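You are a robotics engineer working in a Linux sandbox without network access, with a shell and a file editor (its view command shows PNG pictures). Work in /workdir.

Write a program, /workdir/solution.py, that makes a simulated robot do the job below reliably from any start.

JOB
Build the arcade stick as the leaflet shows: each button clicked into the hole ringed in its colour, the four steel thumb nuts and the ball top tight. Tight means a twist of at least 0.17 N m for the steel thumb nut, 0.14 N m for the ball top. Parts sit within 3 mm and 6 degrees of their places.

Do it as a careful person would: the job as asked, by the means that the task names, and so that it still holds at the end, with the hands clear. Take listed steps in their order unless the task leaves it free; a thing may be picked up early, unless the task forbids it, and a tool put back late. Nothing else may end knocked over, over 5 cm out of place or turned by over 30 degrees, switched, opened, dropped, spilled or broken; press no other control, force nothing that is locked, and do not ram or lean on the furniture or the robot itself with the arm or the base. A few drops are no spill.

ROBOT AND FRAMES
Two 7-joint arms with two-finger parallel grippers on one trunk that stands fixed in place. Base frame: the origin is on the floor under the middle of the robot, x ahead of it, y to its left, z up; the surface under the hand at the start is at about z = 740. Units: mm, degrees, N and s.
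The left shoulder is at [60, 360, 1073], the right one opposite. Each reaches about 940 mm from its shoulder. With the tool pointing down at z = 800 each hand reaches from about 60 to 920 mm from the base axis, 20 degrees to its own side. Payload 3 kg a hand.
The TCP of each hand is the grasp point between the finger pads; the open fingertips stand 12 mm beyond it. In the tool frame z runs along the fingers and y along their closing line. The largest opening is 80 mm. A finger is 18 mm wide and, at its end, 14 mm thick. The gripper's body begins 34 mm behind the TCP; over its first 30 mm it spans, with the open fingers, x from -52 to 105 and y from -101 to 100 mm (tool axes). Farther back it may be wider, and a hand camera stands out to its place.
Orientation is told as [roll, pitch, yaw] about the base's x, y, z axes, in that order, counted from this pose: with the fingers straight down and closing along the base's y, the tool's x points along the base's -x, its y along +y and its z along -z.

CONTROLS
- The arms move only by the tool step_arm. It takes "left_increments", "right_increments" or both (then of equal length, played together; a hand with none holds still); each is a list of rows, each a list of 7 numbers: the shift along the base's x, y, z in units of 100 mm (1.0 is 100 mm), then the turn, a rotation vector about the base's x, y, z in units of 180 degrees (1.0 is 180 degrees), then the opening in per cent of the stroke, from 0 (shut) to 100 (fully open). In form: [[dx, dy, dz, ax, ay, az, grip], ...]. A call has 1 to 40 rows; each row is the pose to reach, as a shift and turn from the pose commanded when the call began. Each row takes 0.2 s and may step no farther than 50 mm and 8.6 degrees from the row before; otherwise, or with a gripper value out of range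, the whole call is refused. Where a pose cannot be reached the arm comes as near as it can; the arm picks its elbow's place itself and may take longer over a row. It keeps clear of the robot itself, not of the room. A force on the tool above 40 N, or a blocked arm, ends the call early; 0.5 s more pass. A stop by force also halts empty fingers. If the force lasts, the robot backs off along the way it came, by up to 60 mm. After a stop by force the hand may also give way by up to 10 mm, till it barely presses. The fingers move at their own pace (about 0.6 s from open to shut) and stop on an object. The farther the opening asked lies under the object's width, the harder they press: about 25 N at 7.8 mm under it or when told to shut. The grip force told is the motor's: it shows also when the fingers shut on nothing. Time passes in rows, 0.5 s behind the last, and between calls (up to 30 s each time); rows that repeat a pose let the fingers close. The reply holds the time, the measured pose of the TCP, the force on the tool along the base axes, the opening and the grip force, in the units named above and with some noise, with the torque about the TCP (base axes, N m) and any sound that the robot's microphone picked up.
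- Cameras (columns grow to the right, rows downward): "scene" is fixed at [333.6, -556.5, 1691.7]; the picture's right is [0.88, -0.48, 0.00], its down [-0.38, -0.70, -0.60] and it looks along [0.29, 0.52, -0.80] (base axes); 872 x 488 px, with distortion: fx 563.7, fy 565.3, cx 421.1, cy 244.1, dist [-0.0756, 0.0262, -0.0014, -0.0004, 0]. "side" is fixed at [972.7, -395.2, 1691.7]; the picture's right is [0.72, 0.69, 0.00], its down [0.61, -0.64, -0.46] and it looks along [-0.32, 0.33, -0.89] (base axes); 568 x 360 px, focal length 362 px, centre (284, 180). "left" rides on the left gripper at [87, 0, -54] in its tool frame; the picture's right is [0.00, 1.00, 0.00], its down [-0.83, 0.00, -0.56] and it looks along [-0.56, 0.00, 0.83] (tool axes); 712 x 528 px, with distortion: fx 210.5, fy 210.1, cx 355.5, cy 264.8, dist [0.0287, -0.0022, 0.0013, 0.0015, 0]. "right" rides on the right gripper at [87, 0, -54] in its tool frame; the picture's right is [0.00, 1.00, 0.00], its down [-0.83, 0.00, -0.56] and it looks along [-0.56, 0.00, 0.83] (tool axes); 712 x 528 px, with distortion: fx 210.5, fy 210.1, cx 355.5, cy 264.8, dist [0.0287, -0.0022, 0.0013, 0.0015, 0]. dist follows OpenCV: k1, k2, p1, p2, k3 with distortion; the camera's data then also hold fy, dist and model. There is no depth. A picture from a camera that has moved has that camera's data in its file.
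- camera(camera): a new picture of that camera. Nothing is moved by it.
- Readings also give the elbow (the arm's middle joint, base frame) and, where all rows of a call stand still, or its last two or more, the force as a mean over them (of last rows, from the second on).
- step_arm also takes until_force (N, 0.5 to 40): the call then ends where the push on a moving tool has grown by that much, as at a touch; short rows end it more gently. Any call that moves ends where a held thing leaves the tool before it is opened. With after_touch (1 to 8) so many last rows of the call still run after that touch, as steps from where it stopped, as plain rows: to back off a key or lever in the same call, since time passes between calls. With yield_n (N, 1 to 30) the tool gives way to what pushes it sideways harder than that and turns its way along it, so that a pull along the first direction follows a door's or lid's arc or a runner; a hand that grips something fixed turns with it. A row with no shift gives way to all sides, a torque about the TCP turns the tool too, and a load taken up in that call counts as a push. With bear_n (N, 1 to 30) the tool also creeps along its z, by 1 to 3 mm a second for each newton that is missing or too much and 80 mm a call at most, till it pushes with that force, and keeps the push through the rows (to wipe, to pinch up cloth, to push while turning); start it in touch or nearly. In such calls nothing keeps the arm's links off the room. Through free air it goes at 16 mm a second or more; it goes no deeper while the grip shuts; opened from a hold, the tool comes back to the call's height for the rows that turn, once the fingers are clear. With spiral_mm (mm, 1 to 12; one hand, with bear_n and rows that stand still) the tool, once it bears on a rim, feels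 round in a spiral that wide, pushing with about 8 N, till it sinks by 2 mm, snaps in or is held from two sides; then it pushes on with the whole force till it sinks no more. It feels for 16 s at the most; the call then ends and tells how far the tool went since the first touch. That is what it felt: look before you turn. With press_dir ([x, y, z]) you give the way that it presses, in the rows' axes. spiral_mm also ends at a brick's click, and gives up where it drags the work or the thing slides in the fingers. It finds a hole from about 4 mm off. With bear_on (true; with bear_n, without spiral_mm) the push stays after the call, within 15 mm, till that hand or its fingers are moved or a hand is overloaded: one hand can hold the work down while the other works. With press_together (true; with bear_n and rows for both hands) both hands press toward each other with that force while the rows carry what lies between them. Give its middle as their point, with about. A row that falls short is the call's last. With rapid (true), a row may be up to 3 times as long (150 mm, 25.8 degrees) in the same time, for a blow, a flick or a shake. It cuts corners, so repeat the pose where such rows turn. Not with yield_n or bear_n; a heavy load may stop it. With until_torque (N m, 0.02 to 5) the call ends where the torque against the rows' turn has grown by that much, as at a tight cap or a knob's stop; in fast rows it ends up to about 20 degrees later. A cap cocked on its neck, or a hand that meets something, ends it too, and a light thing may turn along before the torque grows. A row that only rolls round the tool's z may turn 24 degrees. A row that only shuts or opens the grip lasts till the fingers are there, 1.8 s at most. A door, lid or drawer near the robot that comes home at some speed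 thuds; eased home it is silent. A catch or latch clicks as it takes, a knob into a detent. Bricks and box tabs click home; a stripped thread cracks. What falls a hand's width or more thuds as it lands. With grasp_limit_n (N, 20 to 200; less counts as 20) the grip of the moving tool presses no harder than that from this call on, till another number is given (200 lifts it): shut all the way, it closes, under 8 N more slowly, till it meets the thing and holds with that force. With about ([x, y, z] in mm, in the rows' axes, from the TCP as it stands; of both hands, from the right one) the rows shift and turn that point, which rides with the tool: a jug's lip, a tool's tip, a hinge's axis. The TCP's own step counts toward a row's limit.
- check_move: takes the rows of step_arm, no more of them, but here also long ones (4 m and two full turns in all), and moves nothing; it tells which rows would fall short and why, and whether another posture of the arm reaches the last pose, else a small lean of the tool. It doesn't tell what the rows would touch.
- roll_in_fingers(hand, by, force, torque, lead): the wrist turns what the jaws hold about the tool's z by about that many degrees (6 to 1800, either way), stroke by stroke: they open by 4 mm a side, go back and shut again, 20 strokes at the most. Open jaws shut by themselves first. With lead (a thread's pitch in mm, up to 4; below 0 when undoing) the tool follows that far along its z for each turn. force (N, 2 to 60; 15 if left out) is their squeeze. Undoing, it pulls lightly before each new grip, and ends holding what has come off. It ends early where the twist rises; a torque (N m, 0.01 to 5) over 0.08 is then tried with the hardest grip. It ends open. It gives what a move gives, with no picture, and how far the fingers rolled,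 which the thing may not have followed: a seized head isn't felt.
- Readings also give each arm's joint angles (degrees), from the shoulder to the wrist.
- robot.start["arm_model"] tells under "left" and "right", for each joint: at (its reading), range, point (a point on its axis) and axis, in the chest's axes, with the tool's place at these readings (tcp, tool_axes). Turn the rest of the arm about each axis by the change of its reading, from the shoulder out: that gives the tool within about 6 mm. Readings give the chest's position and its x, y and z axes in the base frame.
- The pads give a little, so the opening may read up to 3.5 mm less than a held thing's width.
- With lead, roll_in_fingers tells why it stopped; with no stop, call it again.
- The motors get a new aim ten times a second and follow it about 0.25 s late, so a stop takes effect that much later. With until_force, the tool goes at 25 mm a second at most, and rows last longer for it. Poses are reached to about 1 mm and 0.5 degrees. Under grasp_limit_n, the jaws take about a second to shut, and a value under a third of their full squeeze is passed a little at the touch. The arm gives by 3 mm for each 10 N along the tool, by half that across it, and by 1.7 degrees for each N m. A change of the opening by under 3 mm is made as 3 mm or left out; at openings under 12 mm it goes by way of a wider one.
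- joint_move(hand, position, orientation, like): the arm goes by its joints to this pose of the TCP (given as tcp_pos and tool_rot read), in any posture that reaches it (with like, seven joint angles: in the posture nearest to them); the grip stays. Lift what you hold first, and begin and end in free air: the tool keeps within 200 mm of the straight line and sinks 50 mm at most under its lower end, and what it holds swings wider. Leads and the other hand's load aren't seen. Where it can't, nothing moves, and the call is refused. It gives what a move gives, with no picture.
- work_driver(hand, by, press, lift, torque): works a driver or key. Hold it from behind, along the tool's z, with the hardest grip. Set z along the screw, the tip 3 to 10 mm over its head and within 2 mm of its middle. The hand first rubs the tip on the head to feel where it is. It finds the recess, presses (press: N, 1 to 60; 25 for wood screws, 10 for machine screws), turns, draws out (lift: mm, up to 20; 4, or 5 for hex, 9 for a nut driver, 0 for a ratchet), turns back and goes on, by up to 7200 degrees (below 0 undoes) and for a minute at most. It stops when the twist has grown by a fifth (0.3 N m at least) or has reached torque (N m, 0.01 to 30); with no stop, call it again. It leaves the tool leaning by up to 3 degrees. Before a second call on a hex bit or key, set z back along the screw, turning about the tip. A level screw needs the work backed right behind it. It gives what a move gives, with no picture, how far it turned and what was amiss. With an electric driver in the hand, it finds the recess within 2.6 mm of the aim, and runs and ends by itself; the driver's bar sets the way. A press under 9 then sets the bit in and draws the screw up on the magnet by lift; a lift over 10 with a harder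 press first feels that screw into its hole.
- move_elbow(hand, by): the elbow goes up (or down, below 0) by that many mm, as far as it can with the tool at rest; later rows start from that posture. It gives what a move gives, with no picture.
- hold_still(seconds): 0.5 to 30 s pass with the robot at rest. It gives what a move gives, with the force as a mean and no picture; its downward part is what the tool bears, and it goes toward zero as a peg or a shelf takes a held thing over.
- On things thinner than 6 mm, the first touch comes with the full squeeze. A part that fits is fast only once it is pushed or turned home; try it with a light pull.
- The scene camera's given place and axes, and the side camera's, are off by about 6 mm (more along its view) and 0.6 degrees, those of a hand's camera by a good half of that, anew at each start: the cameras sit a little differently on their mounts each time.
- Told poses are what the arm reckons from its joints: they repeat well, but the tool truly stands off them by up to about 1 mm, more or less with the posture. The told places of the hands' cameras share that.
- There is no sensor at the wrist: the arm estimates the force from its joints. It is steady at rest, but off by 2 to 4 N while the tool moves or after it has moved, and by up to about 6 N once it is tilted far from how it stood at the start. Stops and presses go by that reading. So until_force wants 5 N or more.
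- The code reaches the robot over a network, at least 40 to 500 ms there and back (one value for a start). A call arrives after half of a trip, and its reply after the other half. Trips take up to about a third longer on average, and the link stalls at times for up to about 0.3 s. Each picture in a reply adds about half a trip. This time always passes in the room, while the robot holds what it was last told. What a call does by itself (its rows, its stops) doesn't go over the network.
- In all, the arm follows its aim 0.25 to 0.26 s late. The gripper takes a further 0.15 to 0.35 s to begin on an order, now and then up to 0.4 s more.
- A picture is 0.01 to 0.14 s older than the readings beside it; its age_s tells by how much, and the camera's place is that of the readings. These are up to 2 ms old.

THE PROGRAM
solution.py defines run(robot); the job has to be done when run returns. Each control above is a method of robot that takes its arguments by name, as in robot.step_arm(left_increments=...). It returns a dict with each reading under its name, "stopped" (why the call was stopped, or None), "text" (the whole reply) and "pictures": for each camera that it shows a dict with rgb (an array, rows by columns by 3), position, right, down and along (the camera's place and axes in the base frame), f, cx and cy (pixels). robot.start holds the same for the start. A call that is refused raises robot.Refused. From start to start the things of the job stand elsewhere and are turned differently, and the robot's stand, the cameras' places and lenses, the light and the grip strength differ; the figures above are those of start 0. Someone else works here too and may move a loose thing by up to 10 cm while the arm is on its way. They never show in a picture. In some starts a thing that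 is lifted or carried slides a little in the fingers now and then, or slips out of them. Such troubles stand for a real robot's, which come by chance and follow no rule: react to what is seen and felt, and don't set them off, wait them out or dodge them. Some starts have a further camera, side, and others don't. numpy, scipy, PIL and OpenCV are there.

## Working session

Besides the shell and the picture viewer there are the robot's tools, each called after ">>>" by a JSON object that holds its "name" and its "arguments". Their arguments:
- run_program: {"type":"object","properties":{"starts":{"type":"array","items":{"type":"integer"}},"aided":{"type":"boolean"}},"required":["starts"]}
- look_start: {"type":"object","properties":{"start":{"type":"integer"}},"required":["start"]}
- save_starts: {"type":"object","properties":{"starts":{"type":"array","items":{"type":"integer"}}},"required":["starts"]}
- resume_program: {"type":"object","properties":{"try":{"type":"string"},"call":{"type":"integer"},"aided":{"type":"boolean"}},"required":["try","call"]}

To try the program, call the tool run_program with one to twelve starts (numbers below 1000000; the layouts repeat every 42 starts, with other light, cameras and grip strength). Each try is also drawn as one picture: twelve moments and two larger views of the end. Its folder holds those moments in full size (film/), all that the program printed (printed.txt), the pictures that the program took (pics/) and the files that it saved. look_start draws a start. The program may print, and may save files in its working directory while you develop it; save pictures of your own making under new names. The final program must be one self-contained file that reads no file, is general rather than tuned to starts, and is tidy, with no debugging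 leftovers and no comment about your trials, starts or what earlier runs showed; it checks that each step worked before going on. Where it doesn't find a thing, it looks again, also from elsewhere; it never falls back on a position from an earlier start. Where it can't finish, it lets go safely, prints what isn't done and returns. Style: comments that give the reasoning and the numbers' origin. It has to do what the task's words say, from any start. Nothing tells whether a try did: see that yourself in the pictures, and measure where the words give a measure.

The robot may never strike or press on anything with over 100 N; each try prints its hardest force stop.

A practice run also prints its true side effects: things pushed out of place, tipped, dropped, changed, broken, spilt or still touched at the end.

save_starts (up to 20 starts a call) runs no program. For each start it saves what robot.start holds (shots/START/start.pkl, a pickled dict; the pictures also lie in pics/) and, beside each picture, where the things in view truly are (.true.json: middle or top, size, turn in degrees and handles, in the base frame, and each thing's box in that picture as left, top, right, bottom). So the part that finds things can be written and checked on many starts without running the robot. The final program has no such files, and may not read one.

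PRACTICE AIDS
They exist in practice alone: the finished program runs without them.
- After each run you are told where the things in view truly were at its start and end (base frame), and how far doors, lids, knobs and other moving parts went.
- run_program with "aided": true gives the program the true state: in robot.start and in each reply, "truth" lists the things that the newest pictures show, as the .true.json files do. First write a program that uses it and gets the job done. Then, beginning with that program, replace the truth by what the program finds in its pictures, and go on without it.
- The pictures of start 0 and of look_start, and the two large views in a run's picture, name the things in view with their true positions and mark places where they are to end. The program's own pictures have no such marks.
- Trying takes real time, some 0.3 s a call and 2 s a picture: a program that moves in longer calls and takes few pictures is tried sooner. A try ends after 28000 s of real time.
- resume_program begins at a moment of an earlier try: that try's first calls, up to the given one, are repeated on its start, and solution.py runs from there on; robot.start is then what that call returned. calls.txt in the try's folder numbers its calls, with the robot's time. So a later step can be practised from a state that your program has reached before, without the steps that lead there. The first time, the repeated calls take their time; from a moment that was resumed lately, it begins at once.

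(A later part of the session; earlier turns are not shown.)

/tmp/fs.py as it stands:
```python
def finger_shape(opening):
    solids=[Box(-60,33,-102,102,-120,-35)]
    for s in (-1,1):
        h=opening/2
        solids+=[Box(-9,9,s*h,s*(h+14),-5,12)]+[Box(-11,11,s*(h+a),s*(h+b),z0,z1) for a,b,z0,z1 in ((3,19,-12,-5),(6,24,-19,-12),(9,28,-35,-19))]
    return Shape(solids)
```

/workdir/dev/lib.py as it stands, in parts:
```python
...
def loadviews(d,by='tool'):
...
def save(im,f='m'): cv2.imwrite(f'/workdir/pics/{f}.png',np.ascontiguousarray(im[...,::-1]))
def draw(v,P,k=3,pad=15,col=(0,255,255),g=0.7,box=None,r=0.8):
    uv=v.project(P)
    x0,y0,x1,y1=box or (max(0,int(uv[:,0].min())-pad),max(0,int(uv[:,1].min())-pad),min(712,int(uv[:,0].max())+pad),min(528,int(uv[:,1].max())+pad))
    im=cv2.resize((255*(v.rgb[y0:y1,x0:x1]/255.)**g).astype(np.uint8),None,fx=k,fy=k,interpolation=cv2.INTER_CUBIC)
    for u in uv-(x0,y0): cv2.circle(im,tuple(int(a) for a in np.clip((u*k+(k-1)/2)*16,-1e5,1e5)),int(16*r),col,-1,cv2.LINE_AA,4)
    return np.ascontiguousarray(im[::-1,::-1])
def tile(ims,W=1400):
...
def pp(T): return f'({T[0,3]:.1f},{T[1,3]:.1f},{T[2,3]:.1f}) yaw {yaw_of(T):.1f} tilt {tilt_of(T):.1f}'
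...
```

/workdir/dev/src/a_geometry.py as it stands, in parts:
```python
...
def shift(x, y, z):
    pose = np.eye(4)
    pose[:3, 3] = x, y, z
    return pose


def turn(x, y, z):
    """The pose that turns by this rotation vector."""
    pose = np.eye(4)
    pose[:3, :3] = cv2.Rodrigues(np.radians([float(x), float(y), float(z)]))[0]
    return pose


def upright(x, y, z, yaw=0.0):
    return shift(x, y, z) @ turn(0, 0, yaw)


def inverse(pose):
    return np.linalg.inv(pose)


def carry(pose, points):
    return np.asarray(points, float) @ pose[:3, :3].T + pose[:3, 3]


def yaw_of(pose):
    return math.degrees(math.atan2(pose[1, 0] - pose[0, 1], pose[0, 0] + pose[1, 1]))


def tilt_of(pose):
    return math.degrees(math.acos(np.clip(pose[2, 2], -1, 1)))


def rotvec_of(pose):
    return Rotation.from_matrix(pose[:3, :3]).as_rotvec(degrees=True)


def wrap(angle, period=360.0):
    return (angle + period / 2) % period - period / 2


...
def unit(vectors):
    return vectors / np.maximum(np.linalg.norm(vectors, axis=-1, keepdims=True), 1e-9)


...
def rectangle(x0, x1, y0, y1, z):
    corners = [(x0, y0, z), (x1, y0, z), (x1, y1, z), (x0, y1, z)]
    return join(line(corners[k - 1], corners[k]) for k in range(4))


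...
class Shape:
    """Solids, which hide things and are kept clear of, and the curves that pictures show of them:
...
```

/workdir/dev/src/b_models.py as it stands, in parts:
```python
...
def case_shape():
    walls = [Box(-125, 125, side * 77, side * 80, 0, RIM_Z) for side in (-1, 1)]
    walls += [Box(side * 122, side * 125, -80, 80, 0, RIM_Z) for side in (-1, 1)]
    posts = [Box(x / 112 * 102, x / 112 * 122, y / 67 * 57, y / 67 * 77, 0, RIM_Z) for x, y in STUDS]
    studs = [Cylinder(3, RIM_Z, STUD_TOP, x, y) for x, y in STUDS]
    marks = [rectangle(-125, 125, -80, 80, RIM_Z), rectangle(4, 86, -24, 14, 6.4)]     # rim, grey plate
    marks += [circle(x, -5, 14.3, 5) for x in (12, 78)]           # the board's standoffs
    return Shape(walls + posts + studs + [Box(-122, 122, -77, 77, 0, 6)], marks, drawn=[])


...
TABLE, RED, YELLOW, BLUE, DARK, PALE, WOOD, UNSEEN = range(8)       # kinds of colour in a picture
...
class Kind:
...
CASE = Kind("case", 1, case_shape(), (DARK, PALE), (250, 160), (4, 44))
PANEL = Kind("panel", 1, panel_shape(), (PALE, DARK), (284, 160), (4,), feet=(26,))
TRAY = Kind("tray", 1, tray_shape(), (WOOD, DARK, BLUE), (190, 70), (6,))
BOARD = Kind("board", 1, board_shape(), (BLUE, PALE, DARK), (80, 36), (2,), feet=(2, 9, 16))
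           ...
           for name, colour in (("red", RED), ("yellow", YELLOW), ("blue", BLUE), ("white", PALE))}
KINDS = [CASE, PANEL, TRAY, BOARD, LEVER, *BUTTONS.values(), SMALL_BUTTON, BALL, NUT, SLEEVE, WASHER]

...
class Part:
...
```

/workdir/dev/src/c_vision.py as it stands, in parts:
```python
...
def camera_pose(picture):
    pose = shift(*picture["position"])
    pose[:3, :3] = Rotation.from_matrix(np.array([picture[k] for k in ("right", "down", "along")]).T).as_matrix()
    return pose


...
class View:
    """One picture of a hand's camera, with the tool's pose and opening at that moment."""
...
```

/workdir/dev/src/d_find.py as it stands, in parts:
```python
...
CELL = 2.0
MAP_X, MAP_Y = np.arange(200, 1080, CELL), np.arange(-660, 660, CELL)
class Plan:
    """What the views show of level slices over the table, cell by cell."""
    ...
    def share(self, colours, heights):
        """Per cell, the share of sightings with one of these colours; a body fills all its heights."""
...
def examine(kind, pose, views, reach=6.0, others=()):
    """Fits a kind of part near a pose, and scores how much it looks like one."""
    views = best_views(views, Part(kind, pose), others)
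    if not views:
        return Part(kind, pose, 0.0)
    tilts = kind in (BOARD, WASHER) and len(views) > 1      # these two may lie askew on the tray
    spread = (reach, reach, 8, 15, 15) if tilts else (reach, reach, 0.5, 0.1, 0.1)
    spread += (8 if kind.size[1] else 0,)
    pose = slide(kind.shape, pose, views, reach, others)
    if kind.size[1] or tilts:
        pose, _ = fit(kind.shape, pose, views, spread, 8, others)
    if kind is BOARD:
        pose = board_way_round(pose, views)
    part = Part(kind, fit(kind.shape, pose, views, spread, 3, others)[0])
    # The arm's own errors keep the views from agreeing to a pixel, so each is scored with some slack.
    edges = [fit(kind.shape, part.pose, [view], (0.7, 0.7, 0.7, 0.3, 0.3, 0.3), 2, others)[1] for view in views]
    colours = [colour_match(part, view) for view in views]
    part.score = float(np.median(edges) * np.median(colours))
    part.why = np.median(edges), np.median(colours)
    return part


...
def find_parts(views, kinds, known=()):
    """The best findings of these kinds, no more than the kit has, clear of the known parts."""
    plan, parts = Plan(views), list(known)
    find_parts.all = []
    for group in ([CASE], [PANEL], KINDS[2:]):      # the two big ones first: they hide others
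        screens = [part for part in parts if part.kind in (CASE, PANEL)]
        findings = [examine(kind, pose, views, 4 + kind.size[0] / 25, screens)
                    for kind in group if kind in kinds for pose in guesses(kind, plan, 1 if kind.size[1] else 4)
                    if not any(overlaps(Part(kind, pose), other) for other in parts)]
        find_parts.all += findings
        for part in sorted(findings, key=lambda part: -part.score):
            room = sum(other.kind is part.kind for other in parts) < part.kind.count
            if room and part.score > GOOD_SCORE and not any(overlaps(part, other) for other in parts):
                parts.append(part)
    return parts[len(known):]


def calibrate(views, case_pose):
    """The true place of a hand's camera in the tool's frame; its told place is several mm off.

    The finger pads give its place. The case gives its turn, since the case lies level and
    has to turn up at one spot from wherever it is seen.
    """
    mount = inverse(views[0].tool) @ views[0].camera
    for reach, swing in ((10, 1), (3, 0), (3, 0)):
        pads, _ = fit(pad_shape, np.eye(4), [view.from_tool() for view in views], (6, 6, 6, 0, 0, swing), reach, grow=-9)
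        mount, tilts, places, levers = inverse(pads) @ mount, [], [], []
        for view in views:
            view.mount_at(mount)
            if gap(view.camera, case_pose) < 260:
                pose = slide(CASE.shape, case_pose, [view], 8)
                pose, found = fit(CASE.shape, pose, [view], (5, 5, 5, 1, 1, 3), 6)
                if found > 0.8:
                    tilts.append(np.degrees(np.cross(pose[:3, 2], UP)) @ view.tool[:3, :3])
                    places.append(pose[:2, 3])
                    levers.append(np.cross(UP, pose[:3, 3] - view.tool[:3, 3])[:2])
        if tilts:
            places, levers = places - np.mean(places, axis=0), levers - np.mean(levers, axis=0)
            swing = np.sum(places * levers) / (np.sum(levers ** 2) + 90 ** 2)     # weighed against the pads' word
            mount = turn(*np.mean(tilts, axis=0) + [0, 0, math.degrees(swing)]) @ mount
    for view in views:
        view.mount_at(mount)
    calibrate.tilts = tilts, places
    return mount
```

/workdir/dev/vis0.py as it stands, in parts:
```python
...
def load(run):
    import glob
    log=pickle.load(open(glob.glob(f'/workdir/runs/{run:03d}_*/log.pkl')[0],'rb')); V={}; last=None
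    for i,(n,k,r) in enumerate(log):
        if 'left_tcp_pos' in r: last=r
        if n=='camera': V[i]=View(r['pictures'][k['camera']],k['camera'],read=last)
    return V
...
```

```bash
cd /workdir/runs; for r in 007 008 009 016 018 024; do echo "== $r"; sed -n '/^def run/,$p' ${r}_start0/solution.py | cut -c1-200 | head -42; done; tail -12 018_start0/printed.txt | cut -c1-220
```

```text
== 007
def run(robot):
    robot=Log(robot)
    L=Arm(robot,'left'); R=Arm(robot,'right')
    R.go([420,-480,1080])
    for p,yaw,pt in (([640,60,870],0,0),([640,60,850],-90,0),([640,100,850],-90,20),([640,60,850],-160,0),([640,60,850],70,0),([640,100,830],0,25),([640,-10,810],-90,10),([640,-10,800],0,0),([640,110,
        L.go(p,yaw,pitch(yaw,pt)); L.pic()
    L.go([640,100,900],0,(0,0))
    for p,yaw,pt in (([780,168,860],0,0),([780,168,860],-90,0),([780,168,860],60,0),([770,168,860],-170,15),([790,70,850],-20,-10),([790,70,850],-80,-10),([770,60,860],50,-5),([770,70,860],-170,20)):
        L.go(p,yaw,pitch(yaw,pt)); L.pic()
    L.go([600,250,1000],0,(0,0))
    L.go([420,480,1080])
    for p,yaw,pt in (([640,0,870],0,0),([640,0,870],90,0),([640,0,870],170,0),([640,0,870],-70,0),([640,-30,830],10,25),([790,-54,830],20,-5),([780,-54,830],90,0),([745,-236,815],0,0),([745,-236,815],
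        R.go(p,yaw,pitch(yaw,pt)); R.pic()
    R.pic('scene')
    robot.save()
== 008
def run(robot):
    robot=Log(robot)
    L=Arm(robot,'left'); R=Arm(robot,'right')
    S=np.array([520,-60,950.])
    ln=pitch(-90,-65); RL=trot(-90,ln)
    R.go(S,90); 
    L.go([520,200,1000],-90,ln); L.go(S+[0,135,0]-RL@[87,0,-54]); L.pic()
    R.go(g=0,hold=4); L.pic(); R.pic()
    R.go(g=40,hold=3); L.pic(); R.pic()
    R.go(S+[0,-60,0],g=80); R.go(yaw=10); L.pic(); R.go(yaw=90)
    for name,p,z in (('btn',(521,-289),764),('nut',(431,-184),753),('sleeve',(745,-236),768),('ball',(829.5,-310.5),759),('black',(760,-392),764)):
        if name=='ball': ln=pitch(0,-10)
        else: ln=(0,0)
        R.go([*p,850],0,ln,g=60); R.pic(); R.go([*p,z],step=25,until_force=10); R.go(g=0,hold=4); R.pic()
        R.go([*p,850]); R.go(S,90,(0,0)); R.call('hold_still',seconds=1); L.pic(); R.pic()
        R.go([*p,850],0,ln); R.go([*p,z+0.5],step=25); R.go(g=60,hold=2); R.go([*p,850])
    robot.save()
== 009
def run(robot):
    robot=Log(robot)
    L=Arm(robot,'left'); R=Arm(robot,'right')
    R.go([400,-420,1050])
    Q=Rot.from_matrix(np.array([[0.27,-0.91,0.32],[0.96,0.29,0.],[-0.1,0.31,0.95]])).as_matrix()@rv([2,0,0]); c=np.array([816.84,65.98,754.9])
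    th=28
    G=rv([-th,0,0])@np.array([[0,1,0],[1,0,0],[0,0,-1.]]).T   # tool axes in board frame
    corner=np.array([0,-7,1.0]); t=corner-G@np.array([9,0,12.])
    print(G,t)
    yaw,ln=split(Q@G); p=c+Q@t
    L.go(p+[-20,0,70],yaw,ln,g=56); L.pic(); L.go(p+[0,0,20],step=20); L.go(p,until_force=8); L.pic(); L.go(g=0,hold=4); L.pic()
    L.by([-10,0,70],step=20); L.pic()
    Q2=rz(90); c2=np.array([470,120,742.5]); yaw,ln=split(Q2@G); p=c2+Q2@t
    L.go(p+[0,0,100],yaw,ln); L.go(p+[0,0,8]); L.go(p-[0,0,3],until_force=6); L.pic(); L.go(g=56,hold=2); L.by([0,0,60]); L.go([470,120,810],0,(0,0)); L.pic()
    # lever
    L.go([780,167.3,880],-3,g=30); L.go([780,167.3,802],step=25); L.pic(); L.go(g=0,hold=4); L.pic(); L.by([0,0,70],step=25); L.call('hold_still',seconds=1); L.pic()
    L.go([640.5,125.85,872],0); L.go([640.5,125.85,824],step=20); L.pic(); L.go([640.5,125.85,803],until_force=8); L.pic(); L.go(g=30,hold=2); L.by([0,0,70]); L.pic()
    robot.save()
== 016
def run(robot):
    robot=Log(robot); t0=time.time()
    R=Arm(robot,'right'); R.v=False
    R.go([577.7,-61.9,808.5],step=3); R.go(g=0,hold=4); p=R.p.copy()
    for k in range(0,11):
        R.p=p-[0,0,max(0,k-1)]; 
        r=robot.step_arm(right_increments=[[0,0,-0.01*(k>0),0,0,0,0]]*3); print(k,r['right_tcp_pos'][2],r['right_mean force'],r['right_grip_width'],round(time.time()-t0,1),r['time_s'])
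    R.last=r; R.sync(); R.go(g=35,hold=2); R.by([0,0,60]); print(time.time()-t0,R.last['time_s'])
    R.by([-60,-60,0]);print(time.time()-t0,R.last['time_s']); R.call('hold_still',seconds=10); print(time.time()-t0,R.last['time_s'])
    robot.save()
== 018
def run(robot):
    robot=Log(robot); t0=time.time()
    R=Arm(robot,'right'); R.v=False
    P=[577.7,-61.9,803]
    R.go(P,yaw=-20,step=3)
    for grip in (30,0):
        T=0.2; out=[]
        for i in range(14):
            R.go(P,yaw=-10,g=30); R.go(P,yaw=-20,ang=5); 
            if grip==0: R.go(g=0,hold=3)
            m=R.get('moment')[2]
            R.go(yaw=-30,ang=2,until_torque=T); s=bool(R.last['stopped']); out.append((round(T,3),s,float(m)))
            T+=(0.04 if i<4 else 0.02)*(1 if s else -1); T=max(T,0.02)
            if grip==0: R.go(g=30,hold=1)
        print(grip,out,nut(robot),time.time()-t0)
    R.v=True
    for T in (0.17,0.2):
        R.call('roll_in_fingers',hand='right',by=90,torque=T,lead=1.0,force=25); print(nut(robot),time.time()-t0)
    robot.save()
== 024
def run(robot):
    robot=Log(robot); t0=time.time()
    R=Arm(robot,'right'); Q,c=CR,CP+[1,-0.8,50]
    v=look(R); w=cfit(v,[798,-54,758],[(19,0)])
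    ln=pitch(20,-6)
    R.go([w[0],w[1],785],lean=ln); R.go([w[0],w[1],765],step=5); R.go(g=0,hold=4); R.pic(); R.by([0,0,30],step=8);  R.by([-60,0,70]); v=look(R); print(tr(robot,'washer'))
    s=c+Q@[-76,-4,37]; R.go(s+[0,0,40],0,pitch(0,-6)); v=look(R); Q,c=fit6(v,PANEL,Q,c,'XYw',mask=True); m=R.meas(); n=cfit(v,m[0]+[0,0,-7],[(19,0),(7.3,0)]); print('inhand',n-m[0])
    s=c+Q@[-76,-4,37]-(n-m[0])*[1,1,0]; R.go(s+[0,0,12],step=10); R.pic(); R.by([0,0,-40],step=3,until_force=6); R.pic(); R.by([0,0,1],g=46,hold=2); R.by([0,0,70]); print(tr(robot,'washer'))
    R.go([600,-330,950],0,(0,0)); v=View(R.pic('scene')); b=v.onz(np.array([595,348.]),756); print(b)
    R.go([b[0],b[1],830],g=50); v=look(R); b=sfit(v,b); R.go([b[0],b[1],795]); v=look(R); b=sfit(v,b);  sfit(v,b,'XYZ')
    R.go([b[0],b[1],759.7],step=8); R.go(g=0,hold=4); R.pic(); R.by([0,0,120])
    s=c+Q@[-76,-4,37]; R.go(s+[0,0,50],200); R.go(s+[0,0,30],step=10); v=look(R); m=R.meas(); n=sfit(v,m[0]+[0,0,-3.7]); print('inhand',n-m[0]); Q,c=fit6(v,PANEL,Q,c,'XYw',mask=True)
    s=c+Q@[-76,-4,37]-(n-m[0])*[1,1,0]; R.go(s+[0,0,23],step=8); R.by([0,0,-12],step=2,until_force=5); R.pic()
    robot.save()
    R.v=False
    for i in range(10):
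        rows=[[0,0,0,0,0,0,0]]*(3 if i else 1)+[[0,0,-0.008*k/13,0,0,-23*k/180,0] for k in range(1,14)]
        rows+=[rows[-1]]+[rows[-1][:6]+[41/.8]]*3+[[0,0,-0.008*(i<7),0,0,-23*k/180,41/.8] for k in range(12,-1,-1)]
        R.last=robot.step_arm(right_increments=rows); v=look(R); print(i,R.meas()[0],R.last['stopped'],R.last.get('heard'),end=' '); sfit(v,R.meas()[0]+[0,0,-3.7],'XYZ',(3,2,1.5))
    R.v=True; R.sync(); R.grip=41; R.by([0,0,60]); R.pic(); R.pic('scene')
    robot.save()
30 [(0.2, False, 0.14), (0.16, False, 0.03), (0.12, False, 0.07), (0.08, True, 0.02), (0.12, False, 0.0), (0.1, False, 0.13), (0.08, False, 0.03), (0.06, True, -0.12), (0.08, True, 0.0), (0.1, True, -0.1), (0.12, True, 0
0 [(0.2, True, 0.05), (0.24, False, 0.12), (0.2, True, 0.04), (0.24, True, -0.05), (0.28, False, 0.03), (0.26, False, 0.11), (0.24, True, -0.02), (0.26, True, 0.17), (0.28, False, 0.18), (0.26, True, -0.17), (0.28, True,
116 r roll_in_fingers -> [577.9 -62.8 802.5] -21.9 [0. 0.] F [-1.   0.5 -1.1] M [-0.16 -0.11  0.08] w 34.4 0.1 t 524.7 fingers rolled: 1.0 strokes: 2 stopped: the twist at the wrist rose to the torque asked for
[115.0] 101.65114235877991
118 r roll_in_fingers -> [577.5 -62.7 802.4] -23.0 [0. 0.] F [-2.3  1.4 -0.5] M [-0.23 -0.18  0.08] w 34.4 0.1 t 537.0 fingers rolled: 2.0 strokes: 2 stopped: the twist at the wrist rose to the torque asked for
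[114.0] 110.60672974586487
```

```bash
cd /workdir/runs; for r in 015 017 022 023; do echo "== $r"; sed -n '/^def run/,$p' ${r}_start0/solution.py | cut -c1-240 | head -42; done; tail -22 017_start0/printed.txt | cut -c1-200; python3 - <<'E'
import pickle
log=pickle.load(open('/workdir/runs/018_start0/log.pkl','rb'))
print(log[-1][2]['text']); print([k for k in log[0][2]])
E
```

```text
== 015
def run(robot):
    robot=Log(robot); t0=time.time()
    R=Arm(robot,'right'); R.v=False
    R.go([577.7,-61.9,803.5],yaw=-20,step=3); 
    print(nut(robot))
    for T in (0.02,0.04,0.07,0.1):
        y=R.yaw; R.go(yaw=y-20,ang=2,until_torque=T); print('air',T,round(y-R.meas()[1],1),R.last['stopped'])
    R.go(yaw=20)
    for T in (0.1,0.14,0.17,0.2,0.23,0.26,0.3):
        R.go(g=0,hold=4)
        y=R.yaw; R.go(yaw=y-20,ang=2,until_torque=T); print('nut',T,round(y-R.meas()[1],1),R.last['stopped'],nut(robot))
        R.go(g=30,hold=1)
    print('real',time.time()-t0); t0=time.time()
    R.go(yaw=-60)
    for T in (0.1,0.14,0.17,0.2,0.23,0.26,0.3):
        R.go(g=0,hold=4)
        y=R.yaw; R.go(yaw=y+20,ang=2,until_torque=T); print('undo',T,round(y-R.meas()[1],1),R.last['stopped'],nut(robot))
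        R.go(g=30,hold=1)
    robot.save()
== 017
def run(robot):
    robot=Log(robot); t0=time.time()
    R=Arm(robot,'right'); R.v=False
    R.go([577.7,-61.9,803],yaw=-20,step=3); R.go(yaw=-60,ang=4)
    print('air',avg(robot),nut(robot),time.time()-t0)
    R.go(yaw=-20); R.go(g=0,hold=4); R.go(yaw=-60,ang=4)
    print('slip',avg(robot),nut(robot),time.time()-t0)
    R.go(g=30,hold=2); print('open',avg(robot),nut(robot),time.time()-t0)
    R.go([577.7,-61.9,820],yaw=0); R.go(g=12,hold=4); R.v=True; R.by([0,0,-10],until_force=5); R.go(bear_n=30,hold=8); print(nut(robot))
    R.go(yaw=-60,ang=4,bear_n=30,bear_on=True);  print('press',avg(robot),nut(robot),time.time()-t0)
    R.by([0,0,15]); print(nut(robot))
    robot.save()
== 022
def run(robot):
    robot=Log(robot); t0=time.time()
    R=Arm(robot,'right'); Q,c=CR,CP+[0,-0.8,50]
    R.by([0,0,60],g=36); R.go([597,-183,860],0); R.go([597,-183,785]); v=look(R); n=cfit(v,[597,-183,752.7],[(10.9,0),(2.8,0)])
    R.go([n[0],n[1],758],step=14); R.by([0,0,-8],step=2,until_force=5); R.by([0,0,0.7],g=0,hold=4); z=R.meas()[0][2]; R.by([0,0,90])
    s=c+Q@[112,67,8.5]
    R.go(s+[0,0,45],200); R.go(s+[0,0,25]); v=look(R);  m=R.meas(); n=cfit(v,m[0]+[0,0,752.7-z],[(10.9,0),(2.8,0)]); print('inhand',n-m[0]); Q,c=fit6(v,PANEL,Q,c,'XYw',mask=True); print(c,yawof(Q))
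    s=c+Q@[112,67,8.5]; d=(n-m[0])*[1,1,0]
    R.go(s-d+[0,0,15],step=8); R.by([0,0,-9],step=2,until_force=5); R.pic()
    R.v=False
    for i in range(10):
        rows=[[0,0,0,0,0,0,0]]*(3 if i else 1)+[[0,0,-0.008*k/13,0,0,-23*k/180,0] for k in range(1,14)]
        rows+=[rows[-1]]+[rows[-1][:6]+[28/.8]]*3+[[0,0,-0.008*(i<7),0,0,-23*k/180,28/.8] for k in range(12,-1,-1)]
        R.last=robot.step_arm(right_increments=rows); print(i,R.meas()[:2],R.last['time_s'],round(time.time()-t0),R.last['stopped'],[t for t in tr(robot,'nut') if t[2][0]>650])
    R.v=True; R.sync(); R.grip=28; R.by([0,0,60]); robot.save()
    R.go([657,-134,860],0,g=31); R.go([657,-134,810]); v=look(R); b=cfit(v,[657,-134,740],[(16.5,24)])
    R.go([b[0],b[1],781],step=15); R.by([0,0,-8],step=2,until_force=5); R.pic(); R.by([0,0,0.5],g=0,hold=4); z=R.meas()[0][2]; R.pic(); R.by([0,0,80])
    h=c+Q@[58,-18,0]; R.go(h+[0,0,70],-45); R.go(h+[0,0,45]); v=look(R); m=R.meas(); n=cfit(v,m[0]+[0,0,740-z],[(16.5,24)]); print('inhand',n-m[0]); Q,c=fit6(v,PANEL,Q,c,'XYw',mask=True); print(c,yawof(Q))
    h=c+Q@[58,-18,0]; d=(n-m[0])*[1,1,0]; R.go(h-d+[0,0,39]); R.by([0,0,-28],step=3,until_force=8); R.pic()
    for k in range(5):
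        R.by([0,0,-2],step=1); 
    R.pic(); print(tr(robot,'button'))
    R.by([0,0,3],g=28,hold=2); R.by([0,0,40]); R.pic()
    robot.save()
== 023
def run(robot):
    robot=Log(robot); t0=time.time()
    R=Arm(robot,'right'); Q,c=CR,CP+[0,-0.8,50]
    h=c+Q@[58,-18,0]; R.go(h+[0,0,30],g=0,hold=2); R.by([0,0,-10],step=2,until_force=5)
    for k in range(6):
        R.by([0,0,-1.5],step=1); 
    R.by([0,0,60]); print(tr(robot,'button'))
    R.go([667,-227,860],0,g=31); R.go([667,-227,781],step=30); R.by([0,0,-8],step=2,until_force=5); R.by([0,0,0.5],g=0,hold=4); R.by([0,0,80])
    h=c+Q@[96,-24,0]; R.go(h+[0,0,70],-45); R.go(h+[0,0,45]); v=look(R); Q,c=fit6(v,PANEL,Q,c,'XYw',mask=True); print(c,yawof(Q))
    h=c+Q@[96,-24,0]; R.go(h+[0,0,39]); R.by([0,0,-20],step=4); R.by([0,0,-12],step=1.5,until_force=25); R.pic()
    print(tr(robot,'button'))
    R.by([0,0,3],g=28,hold=2); R.by([0,0,60]); R.pic()
    robot.save()
    R.go([745,-236,860],-30,g=26); R.go([745,-236,810]); v=look(R); n=cfit(v,[745,-236,775],[(6.75,0)]); R.go([n[0],n[1],774],step=12); R.go(g=0,hold=4); R.by([0,0,110])
    s=c+Q@[-76,-4,37]; R.go(s+[0,0,60],0); R.go(s+[0,0,40],step=10); R.pic(); R.by([0,0,-60],step=4,until_force=6); R.pic(); R.go(g=26,hold=2); R.by([0,0,60]); print(tr(robot,'sleeve'))
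    R.go([798,-54,880],20,pitch(20,0)); R.go([790,-54,810],g=50); R.pic(); 
    robot.save()
air ([-0.182, 0.106, -0.091], np.float64(0.008), np.float64(-0.09), np.float64(-0.092), array([ 0.58,  0.72, -0.8 ])) [([578.0, -62.0, 796.0], 119.0)] 19.57961869239807
slip ([-0.322, -0.143, -0.046], np.float64(0.017), np.float64(-0.05), np.float64(-0.043), array([-0.87, -1.13,  1.2 ])) [([578.0, -62.0, 796.0], 119.0)] 77.5724549293518
open ([-0.328, -0.135, -0.044], np.float64(0.008), np.float64(-0.047), np.float64(-0.041), array([-1.36,  0.13,  0.38])) [([578.0, -62.0, 796.0], 119.0)] 94.27396154403687
132 r go [577.7 -61.9 810. ] 0.0 -> [577.6 -62.3 815.3] 0.1 [ 0.3 -0.2] F [-0.9  0.4  0.6] M [-0.25  0.1   0.11] w 11.8 0.5 t 518.2 stopped in row 1 (right hand): the force on the tool passed its limi
133 r go [577.6 -62.3 815.3] 0.1 -> [577.8 -61.9 815.2] 0.0 [ 0.1 -0.3] F [-11.6  -5.9  29.9] M [-0.43  0.3   0.18] w 12.4 1.5 t 520.9
[([578.0, -62.0, 796.0], 119.0)]
135 r go [577.8 -61.9 815.2] -60.0 -> [583.9 -69.9 815.3] -59.6 [ 0.2  -0.35] F [  1.2 -19.3  31.3] M [-0.62  0.41  0.37] w 13.5 4.7 t 525.4
press ([-0.579, 0.368, 0.246], np.float64(0.042), np.float64(0.257), np.float64(0.236), array([  1.62, -17.13,  29.47])) [([578.0, -61.0, 796.0], 117.0)] 159.03497791290283
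177 r go [583.9 -69.9 830.3] -59.6 -> [578.2 -62.2 815.9] -59.7 [ 0.29 -0.29] F [-0.1 -0.1 -1. ] M [-0.03  0.07  0.01] w 11.8 0.1 t 581.4
[([578.0, -61.0, 796.0], 117.0)]
taken
['stopped', 'text', 'time_s', 'left_tcp_pos', 'left_tool_rot', 'left_contact_force', 'left_mean force', 'left_moment', 'left_grip_width', 'left_finger_force', 'left_joint angles', 'left_elbow', 'right_tcp_pos', 'right_tool_rot', 'right_contact_force', 'right_mean force', 'right_moment', 'right_grip_width', 'right_finger_force', 'right_joint angles', 'right_elbow', 'chest position', 'chest axes', 'fingers rolled', 'strokes', 'truth', 'pictures', 'arm_model']
```

```bash
cd /workdir/dev; df -h /workdir | tail -1; ls ../runs/024_start0/pics | head -5
cat > src/e_arm.py <<'E'


# ---------------------------------------------------------------- the arms

class Trouble(Exception):
    """Something did not work out; the text says what was seen or felt."""


DOWN = np.diag([-1.0, 1.0, -1.0, 1.0])      # the tool's axes when it points down with yaw 0
REACH = 708.0       # from the shoulder to the wrist, 8 mm short of a stretched arm
YAW_PLAY = 152.0    # the last joint turns 164 degrees either way from its middle


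def tool_pose(aim):
    """An aim is x, y, z, the lean about the base's x and y, and a yaw that counts whole turns."""
    return shift(*aim[:3]) @ turn(aim[3], aim[4], 0) @ turn(0, 0, aim[5]) @ DOWN


def raised(pose, height):
    return shift(0, 0, height) @ pose


def at_height(pose, z):
    return raised(pose, z - pose[2, 3])


class Arm:
    def __init__(self, robot, name):
        self.robot, self.name, self.reply = robot, name, robot.start
        self.side = 1 if name == "left" else -1
        self.shoulder = np.array(robot.start["chest position"]) + [60, 360 * self.side, 0]
        self.aim, self.opening = self.aim_for(self.told()), float(self.read("grip_width"))
        self.mount = self.told_mount = inverse(self.told()) @ camera_pose(robot.start["pictures"][name])
        self.table_tint = None
        self.held = None        # the part in the fingers, with its pose in the tool's frame

    def read(self, key):
        return np.array(self.reply[f"{self.name}_{key}"], float)

    def told(self):
        pose = shift(*self.read("tcp_pos"))
        pose[:3, :3] = Rotation.from_euler("xyz", self.read("tool_rot"), degrees=True).as_matrix()
        return pose @ DOWN

    @property
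    def pose(self):
        return tool_pose(self.aim)

    def easy_yaw(self, pose):
        """The yaw at which the last joint stands in the middle of its range."""
        x, y, _ = pose[:3, 3] - self.shoulder
        return math.degrees(math.atan2(y, x)) - 45 * self.side

    def aim_for(self, pose):
        level, easy = pose @ DOWN, self.easy_yaw(pose)
        lean = unit(np.array([-level[1, 2], level[0, 2]])) * tilt_of(level)
        return np.array([*pose[:3, 3], *lean, easy + wrap(yaw_of(level) - easy)])

    def twist(self, pose):
        return abs(wrap(yaw_of(pose @ DOWN) - self.easy_yaw(pose)))

    def stretch(self, pose):
        """How far the wrist is from the shoulder: it lies 207 behind the TCP and 88 off the tool's axis."""
        wrist = pose[:3, 3] - 207 * pose[:3, 2] - self.shoulder
        along = wrist @ pose[:3, 2]
        return math.hypot(along, math.sqrt(wrist @ wrist - along ** 2) - 88)

    def reaches(self, pose):
        """Whether the arm gets there, and stays clear of where the other one is parked."""
        return self.stretch(pose) < REACH and self.twist(pose) < YAW_PLAY and pose[1, 3] * self.side > -250

    def drawn_in(self, pose, reach):
        """The pose, moved back along x until the arm stretches no farther than this."""
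        while self.stretch(pose) > reach and pose[0, 3] > 300:
            pose = shift(-4, 0, 0) @ pose
        return pose

    def play(self, rows, **guards):
        """Plays (aim, opening) rows. Gives why they were cut short, or None."""
        for first in range(0, len(rows), 40):
            batch, back = rows[first:first + 40], inverse(self.pose)
            steps = [[*(aim[:3] - self.aim[:3]) / 100, *rotvec_of(tool_pose(aim) @ back) / 180, opening / 0.8]
                     for aim, opening in batch]
            self.reply = self.robot.step_arm(**{self.name + "_increments": np.array(steps).tolist()}, **guards)
            self.aim, self.opening = batch[-1]
            error = inverse(self.pose) @ self.told()
            short = np.linalg.norm(error[:3, 3]) > 6 or np.linalg.norm(rotvec_of(error)) > 4
            if self.reply["stopped"] or short:
                self.aim = self.aim_for(self.told())
                return self.reply["stopped"] or "the arm fell short"
        return None

    def rows_to(self, poses, pace):
        """Rows of at most pace mm. They turn by 8 degrees, or by 20 where only an empty, upright hand rolls."""
        rows, start = [], self.aim
        for end in map(self.aim_for, poses):
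            way = end - start
            rolls = self.held is None and max(np.abs([start[3:5], end[3:5]]).flat) < 0.01
            count = math.ceil(max(np.linalg.norm(way[:3]) / pace, np.linalg.norm(way[3:]) / (20 if rolls else 8)))
            rows += [start + way * (k + 1) / count for k in range(count)]
            start = end
        return rows or [start]

    def move(self, *poses, opening=None, pace=40.0, rest=0):
        """Goes through free air by these poses, and stands still for rest rows."""
        aims = self.rows_to(poses, pace)
        why = self.play([(aim, self.opening if opening is None else opening) for aim in aims + aims[-1:] * rest])
        if why:
            raise Trouble(f"the {self.name} arm was stopped on its way: {why}")

    def settle(self, pose):
        """Goes to a pose and makes up for the last tenths of a millimetre, which friction leaves."""
        self.move(pose, pace=10, rest=1)
        if gap(self.told(), pose) > 0.25:
            self.aim[:2] = self.told()[:2, 3]
            self.move(pose, rest=1)

    def touch(self, pose, force=6.0, pace=1.0):
        """Goes toward a pose till it meets something. Gives how much of the way is left."""
        self.play([(aim, self.opening) for aim in self.rows_to([pose], pace)], until_force=force)
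        return float((pose[:3, 3] - self.told()[:3, 3]) @ pose[:3, 2])

    def grip(self, opening):
        """Moves the fingers alone, and gives the opening that they come to."""
        self.play([(self.aim, opening)] * 4)
        return float(self.read("grip_width"))

    def look(self):
        picture = self.robot.camera(camera=self.name)["pictures"][self.name]
        tool = camera_pose(picture) @ inverse(self.told_mount)
        view = View(picture, tool, self.mount, float(self.read("grip_width")), self.table_tint)
        self.table_tint = view.table_tint
        return view
E
python3 - <<'E'
import re
p='/workdir/dev/src/b_models.py'; s=open(p).read()
s=s.replace('''KINDS = [CASE, PANEL, TRAY, BOARD''','''LEAFLET = Kind("leaflet", 1, Shape([Box(-160, 160, -220, 220, -2, 0)]), (PALE,), (330, 440), (0,))
PANEL_REST = Kind("panel's rest", 1, Shape([Box(-142, 142, -80, 80, -4, 0)]), (DARK,), (0, 0), (0,))
KINDS = [CASE, PANEL, TRAY, BOARD''')
s=s.replace("return Shape(walls + posts + studs + [Box(-122, 122, -77, 77, 0, 6)], marks, drawn=[])","return Shape(walls + posts + studs + [Box(-122, 122, -77, 77, 0, 6)], marks, drawn=studs)")
open(p,'w').write(s)
p='/workdir/dev/src/d_find.py'; s=open(p).read()
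s=s.replace("    part.why = np.median(edges), np.median(colours)\n","").replace("    find_parts.all = []\n","").replace("        find_parts.all += findings\n","").replace("    calibrate.tilts = tilts, places\n","")
s=s.replace('''def calibrate(views''','''def find_leaflet(plan, case):
    """The leaflet faces the robot behind the case and leans back by 25 degrees. Its foot is the
    line with table before it and paper behind it."""
    foot = np.roll(plan.share((TABLE,), [0]), 2, axis=0) * np.roll(plan.share((PALE,), [0]), -2, axis=0)
    foot = cv2.blur(foot, (int(LEAFLET.size[1] / CELL), 3))
    foot[:, np.abs(MAP_Y - case.pose[1, 3]) > 150] = foot[MAP_X < case.pose[0, 3] + 100] = 0
    i, j = np.unravel_index(foot.argmax(), foot.shape)
    if foot[i, j] < 0.25:
        return None
    return Part(LEAFLET, shift(MAP_X[i], MAP_Y[j], TABLE_Z) @ turn(0, -65, 0) @ shift(160, 0, 0))


def calibrate(views''')
open(p,'w').write(s)
E
cat > t_leaf.py <<'E'
import sys; sys.path.insert(0,'/workdir/dev')
from lib import *
C=pickle.load(open('/tmp/case.pkl','rb')); ims=[]
for s in map(int,sys.argv[1:]):
    V,M=loadviews(f'/workdir/runs/025_start{s}','cam')
    for h in ('right','left'):
        m=calibrate([v for v in V if v.hand==h],upright(*C[s][:2,3],740,yaw_of(C[s])))
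    V=V[:6]+V[7:8]+V[10:14]
    l=find_leaflet(Plan(V),Part(CASE,C[s])); f=carry(l.pose,[-160,0,0]); print(s,f,f[:2]-C[s][:2,3],pp(C[s]))
    v=V[5]; ims.append(draw(v,carry(l.pose,rectangle(-160,160,-220,220,0)[0]),k=1,box=(0,0,712,528),r=1.5)[:330])
save(tile(ims[:4],1430))
E
python3 t_leaf.py 4 5 7 9 10 12 13 41
```

```text
/dev/vda        252G  2.8G   79G   4% /
243_right.json
243_right.png
247_right.json
247_right.png
250_right.json
4 [826.  72. 740.] [230.63 -28.92] (595.4,100.9,735.8) yaw -90.0 tilt 0.2
5 [872. -54. 740.] [226.73 -53.98] (645.3,-0.0,738.5) yaw -89.8 tilt 0.5
7 [ 820. -106.  740.] [224.88  -5.61] (595.1,-100.4,734.8) yaw -90.0 tilt 0.5
9 [824.  60. 740.] [229.47 -41.18] (594.5,101.2,740.7) yaw -89.9 tilt 0.4
10 [822. -26. 740.] [225.27 -25.78] (596.7,-0.2,741.8) yaw -90.2 tilt 1.4
12 [824.  68. 740.] [226.6  -31.77] (597.4,99.8,742.9) yaw -90.1 tilt 0.7
13 [822.  26. 740.] [228.08 -22.73] (593.9,48.7,738.1) yaw -89.8 tilt 0.9
41 [822. -42. 740.] [231.46 -41.45] (590.5,-0.5,736.2) yaw -89.9 tilt 0.8
```

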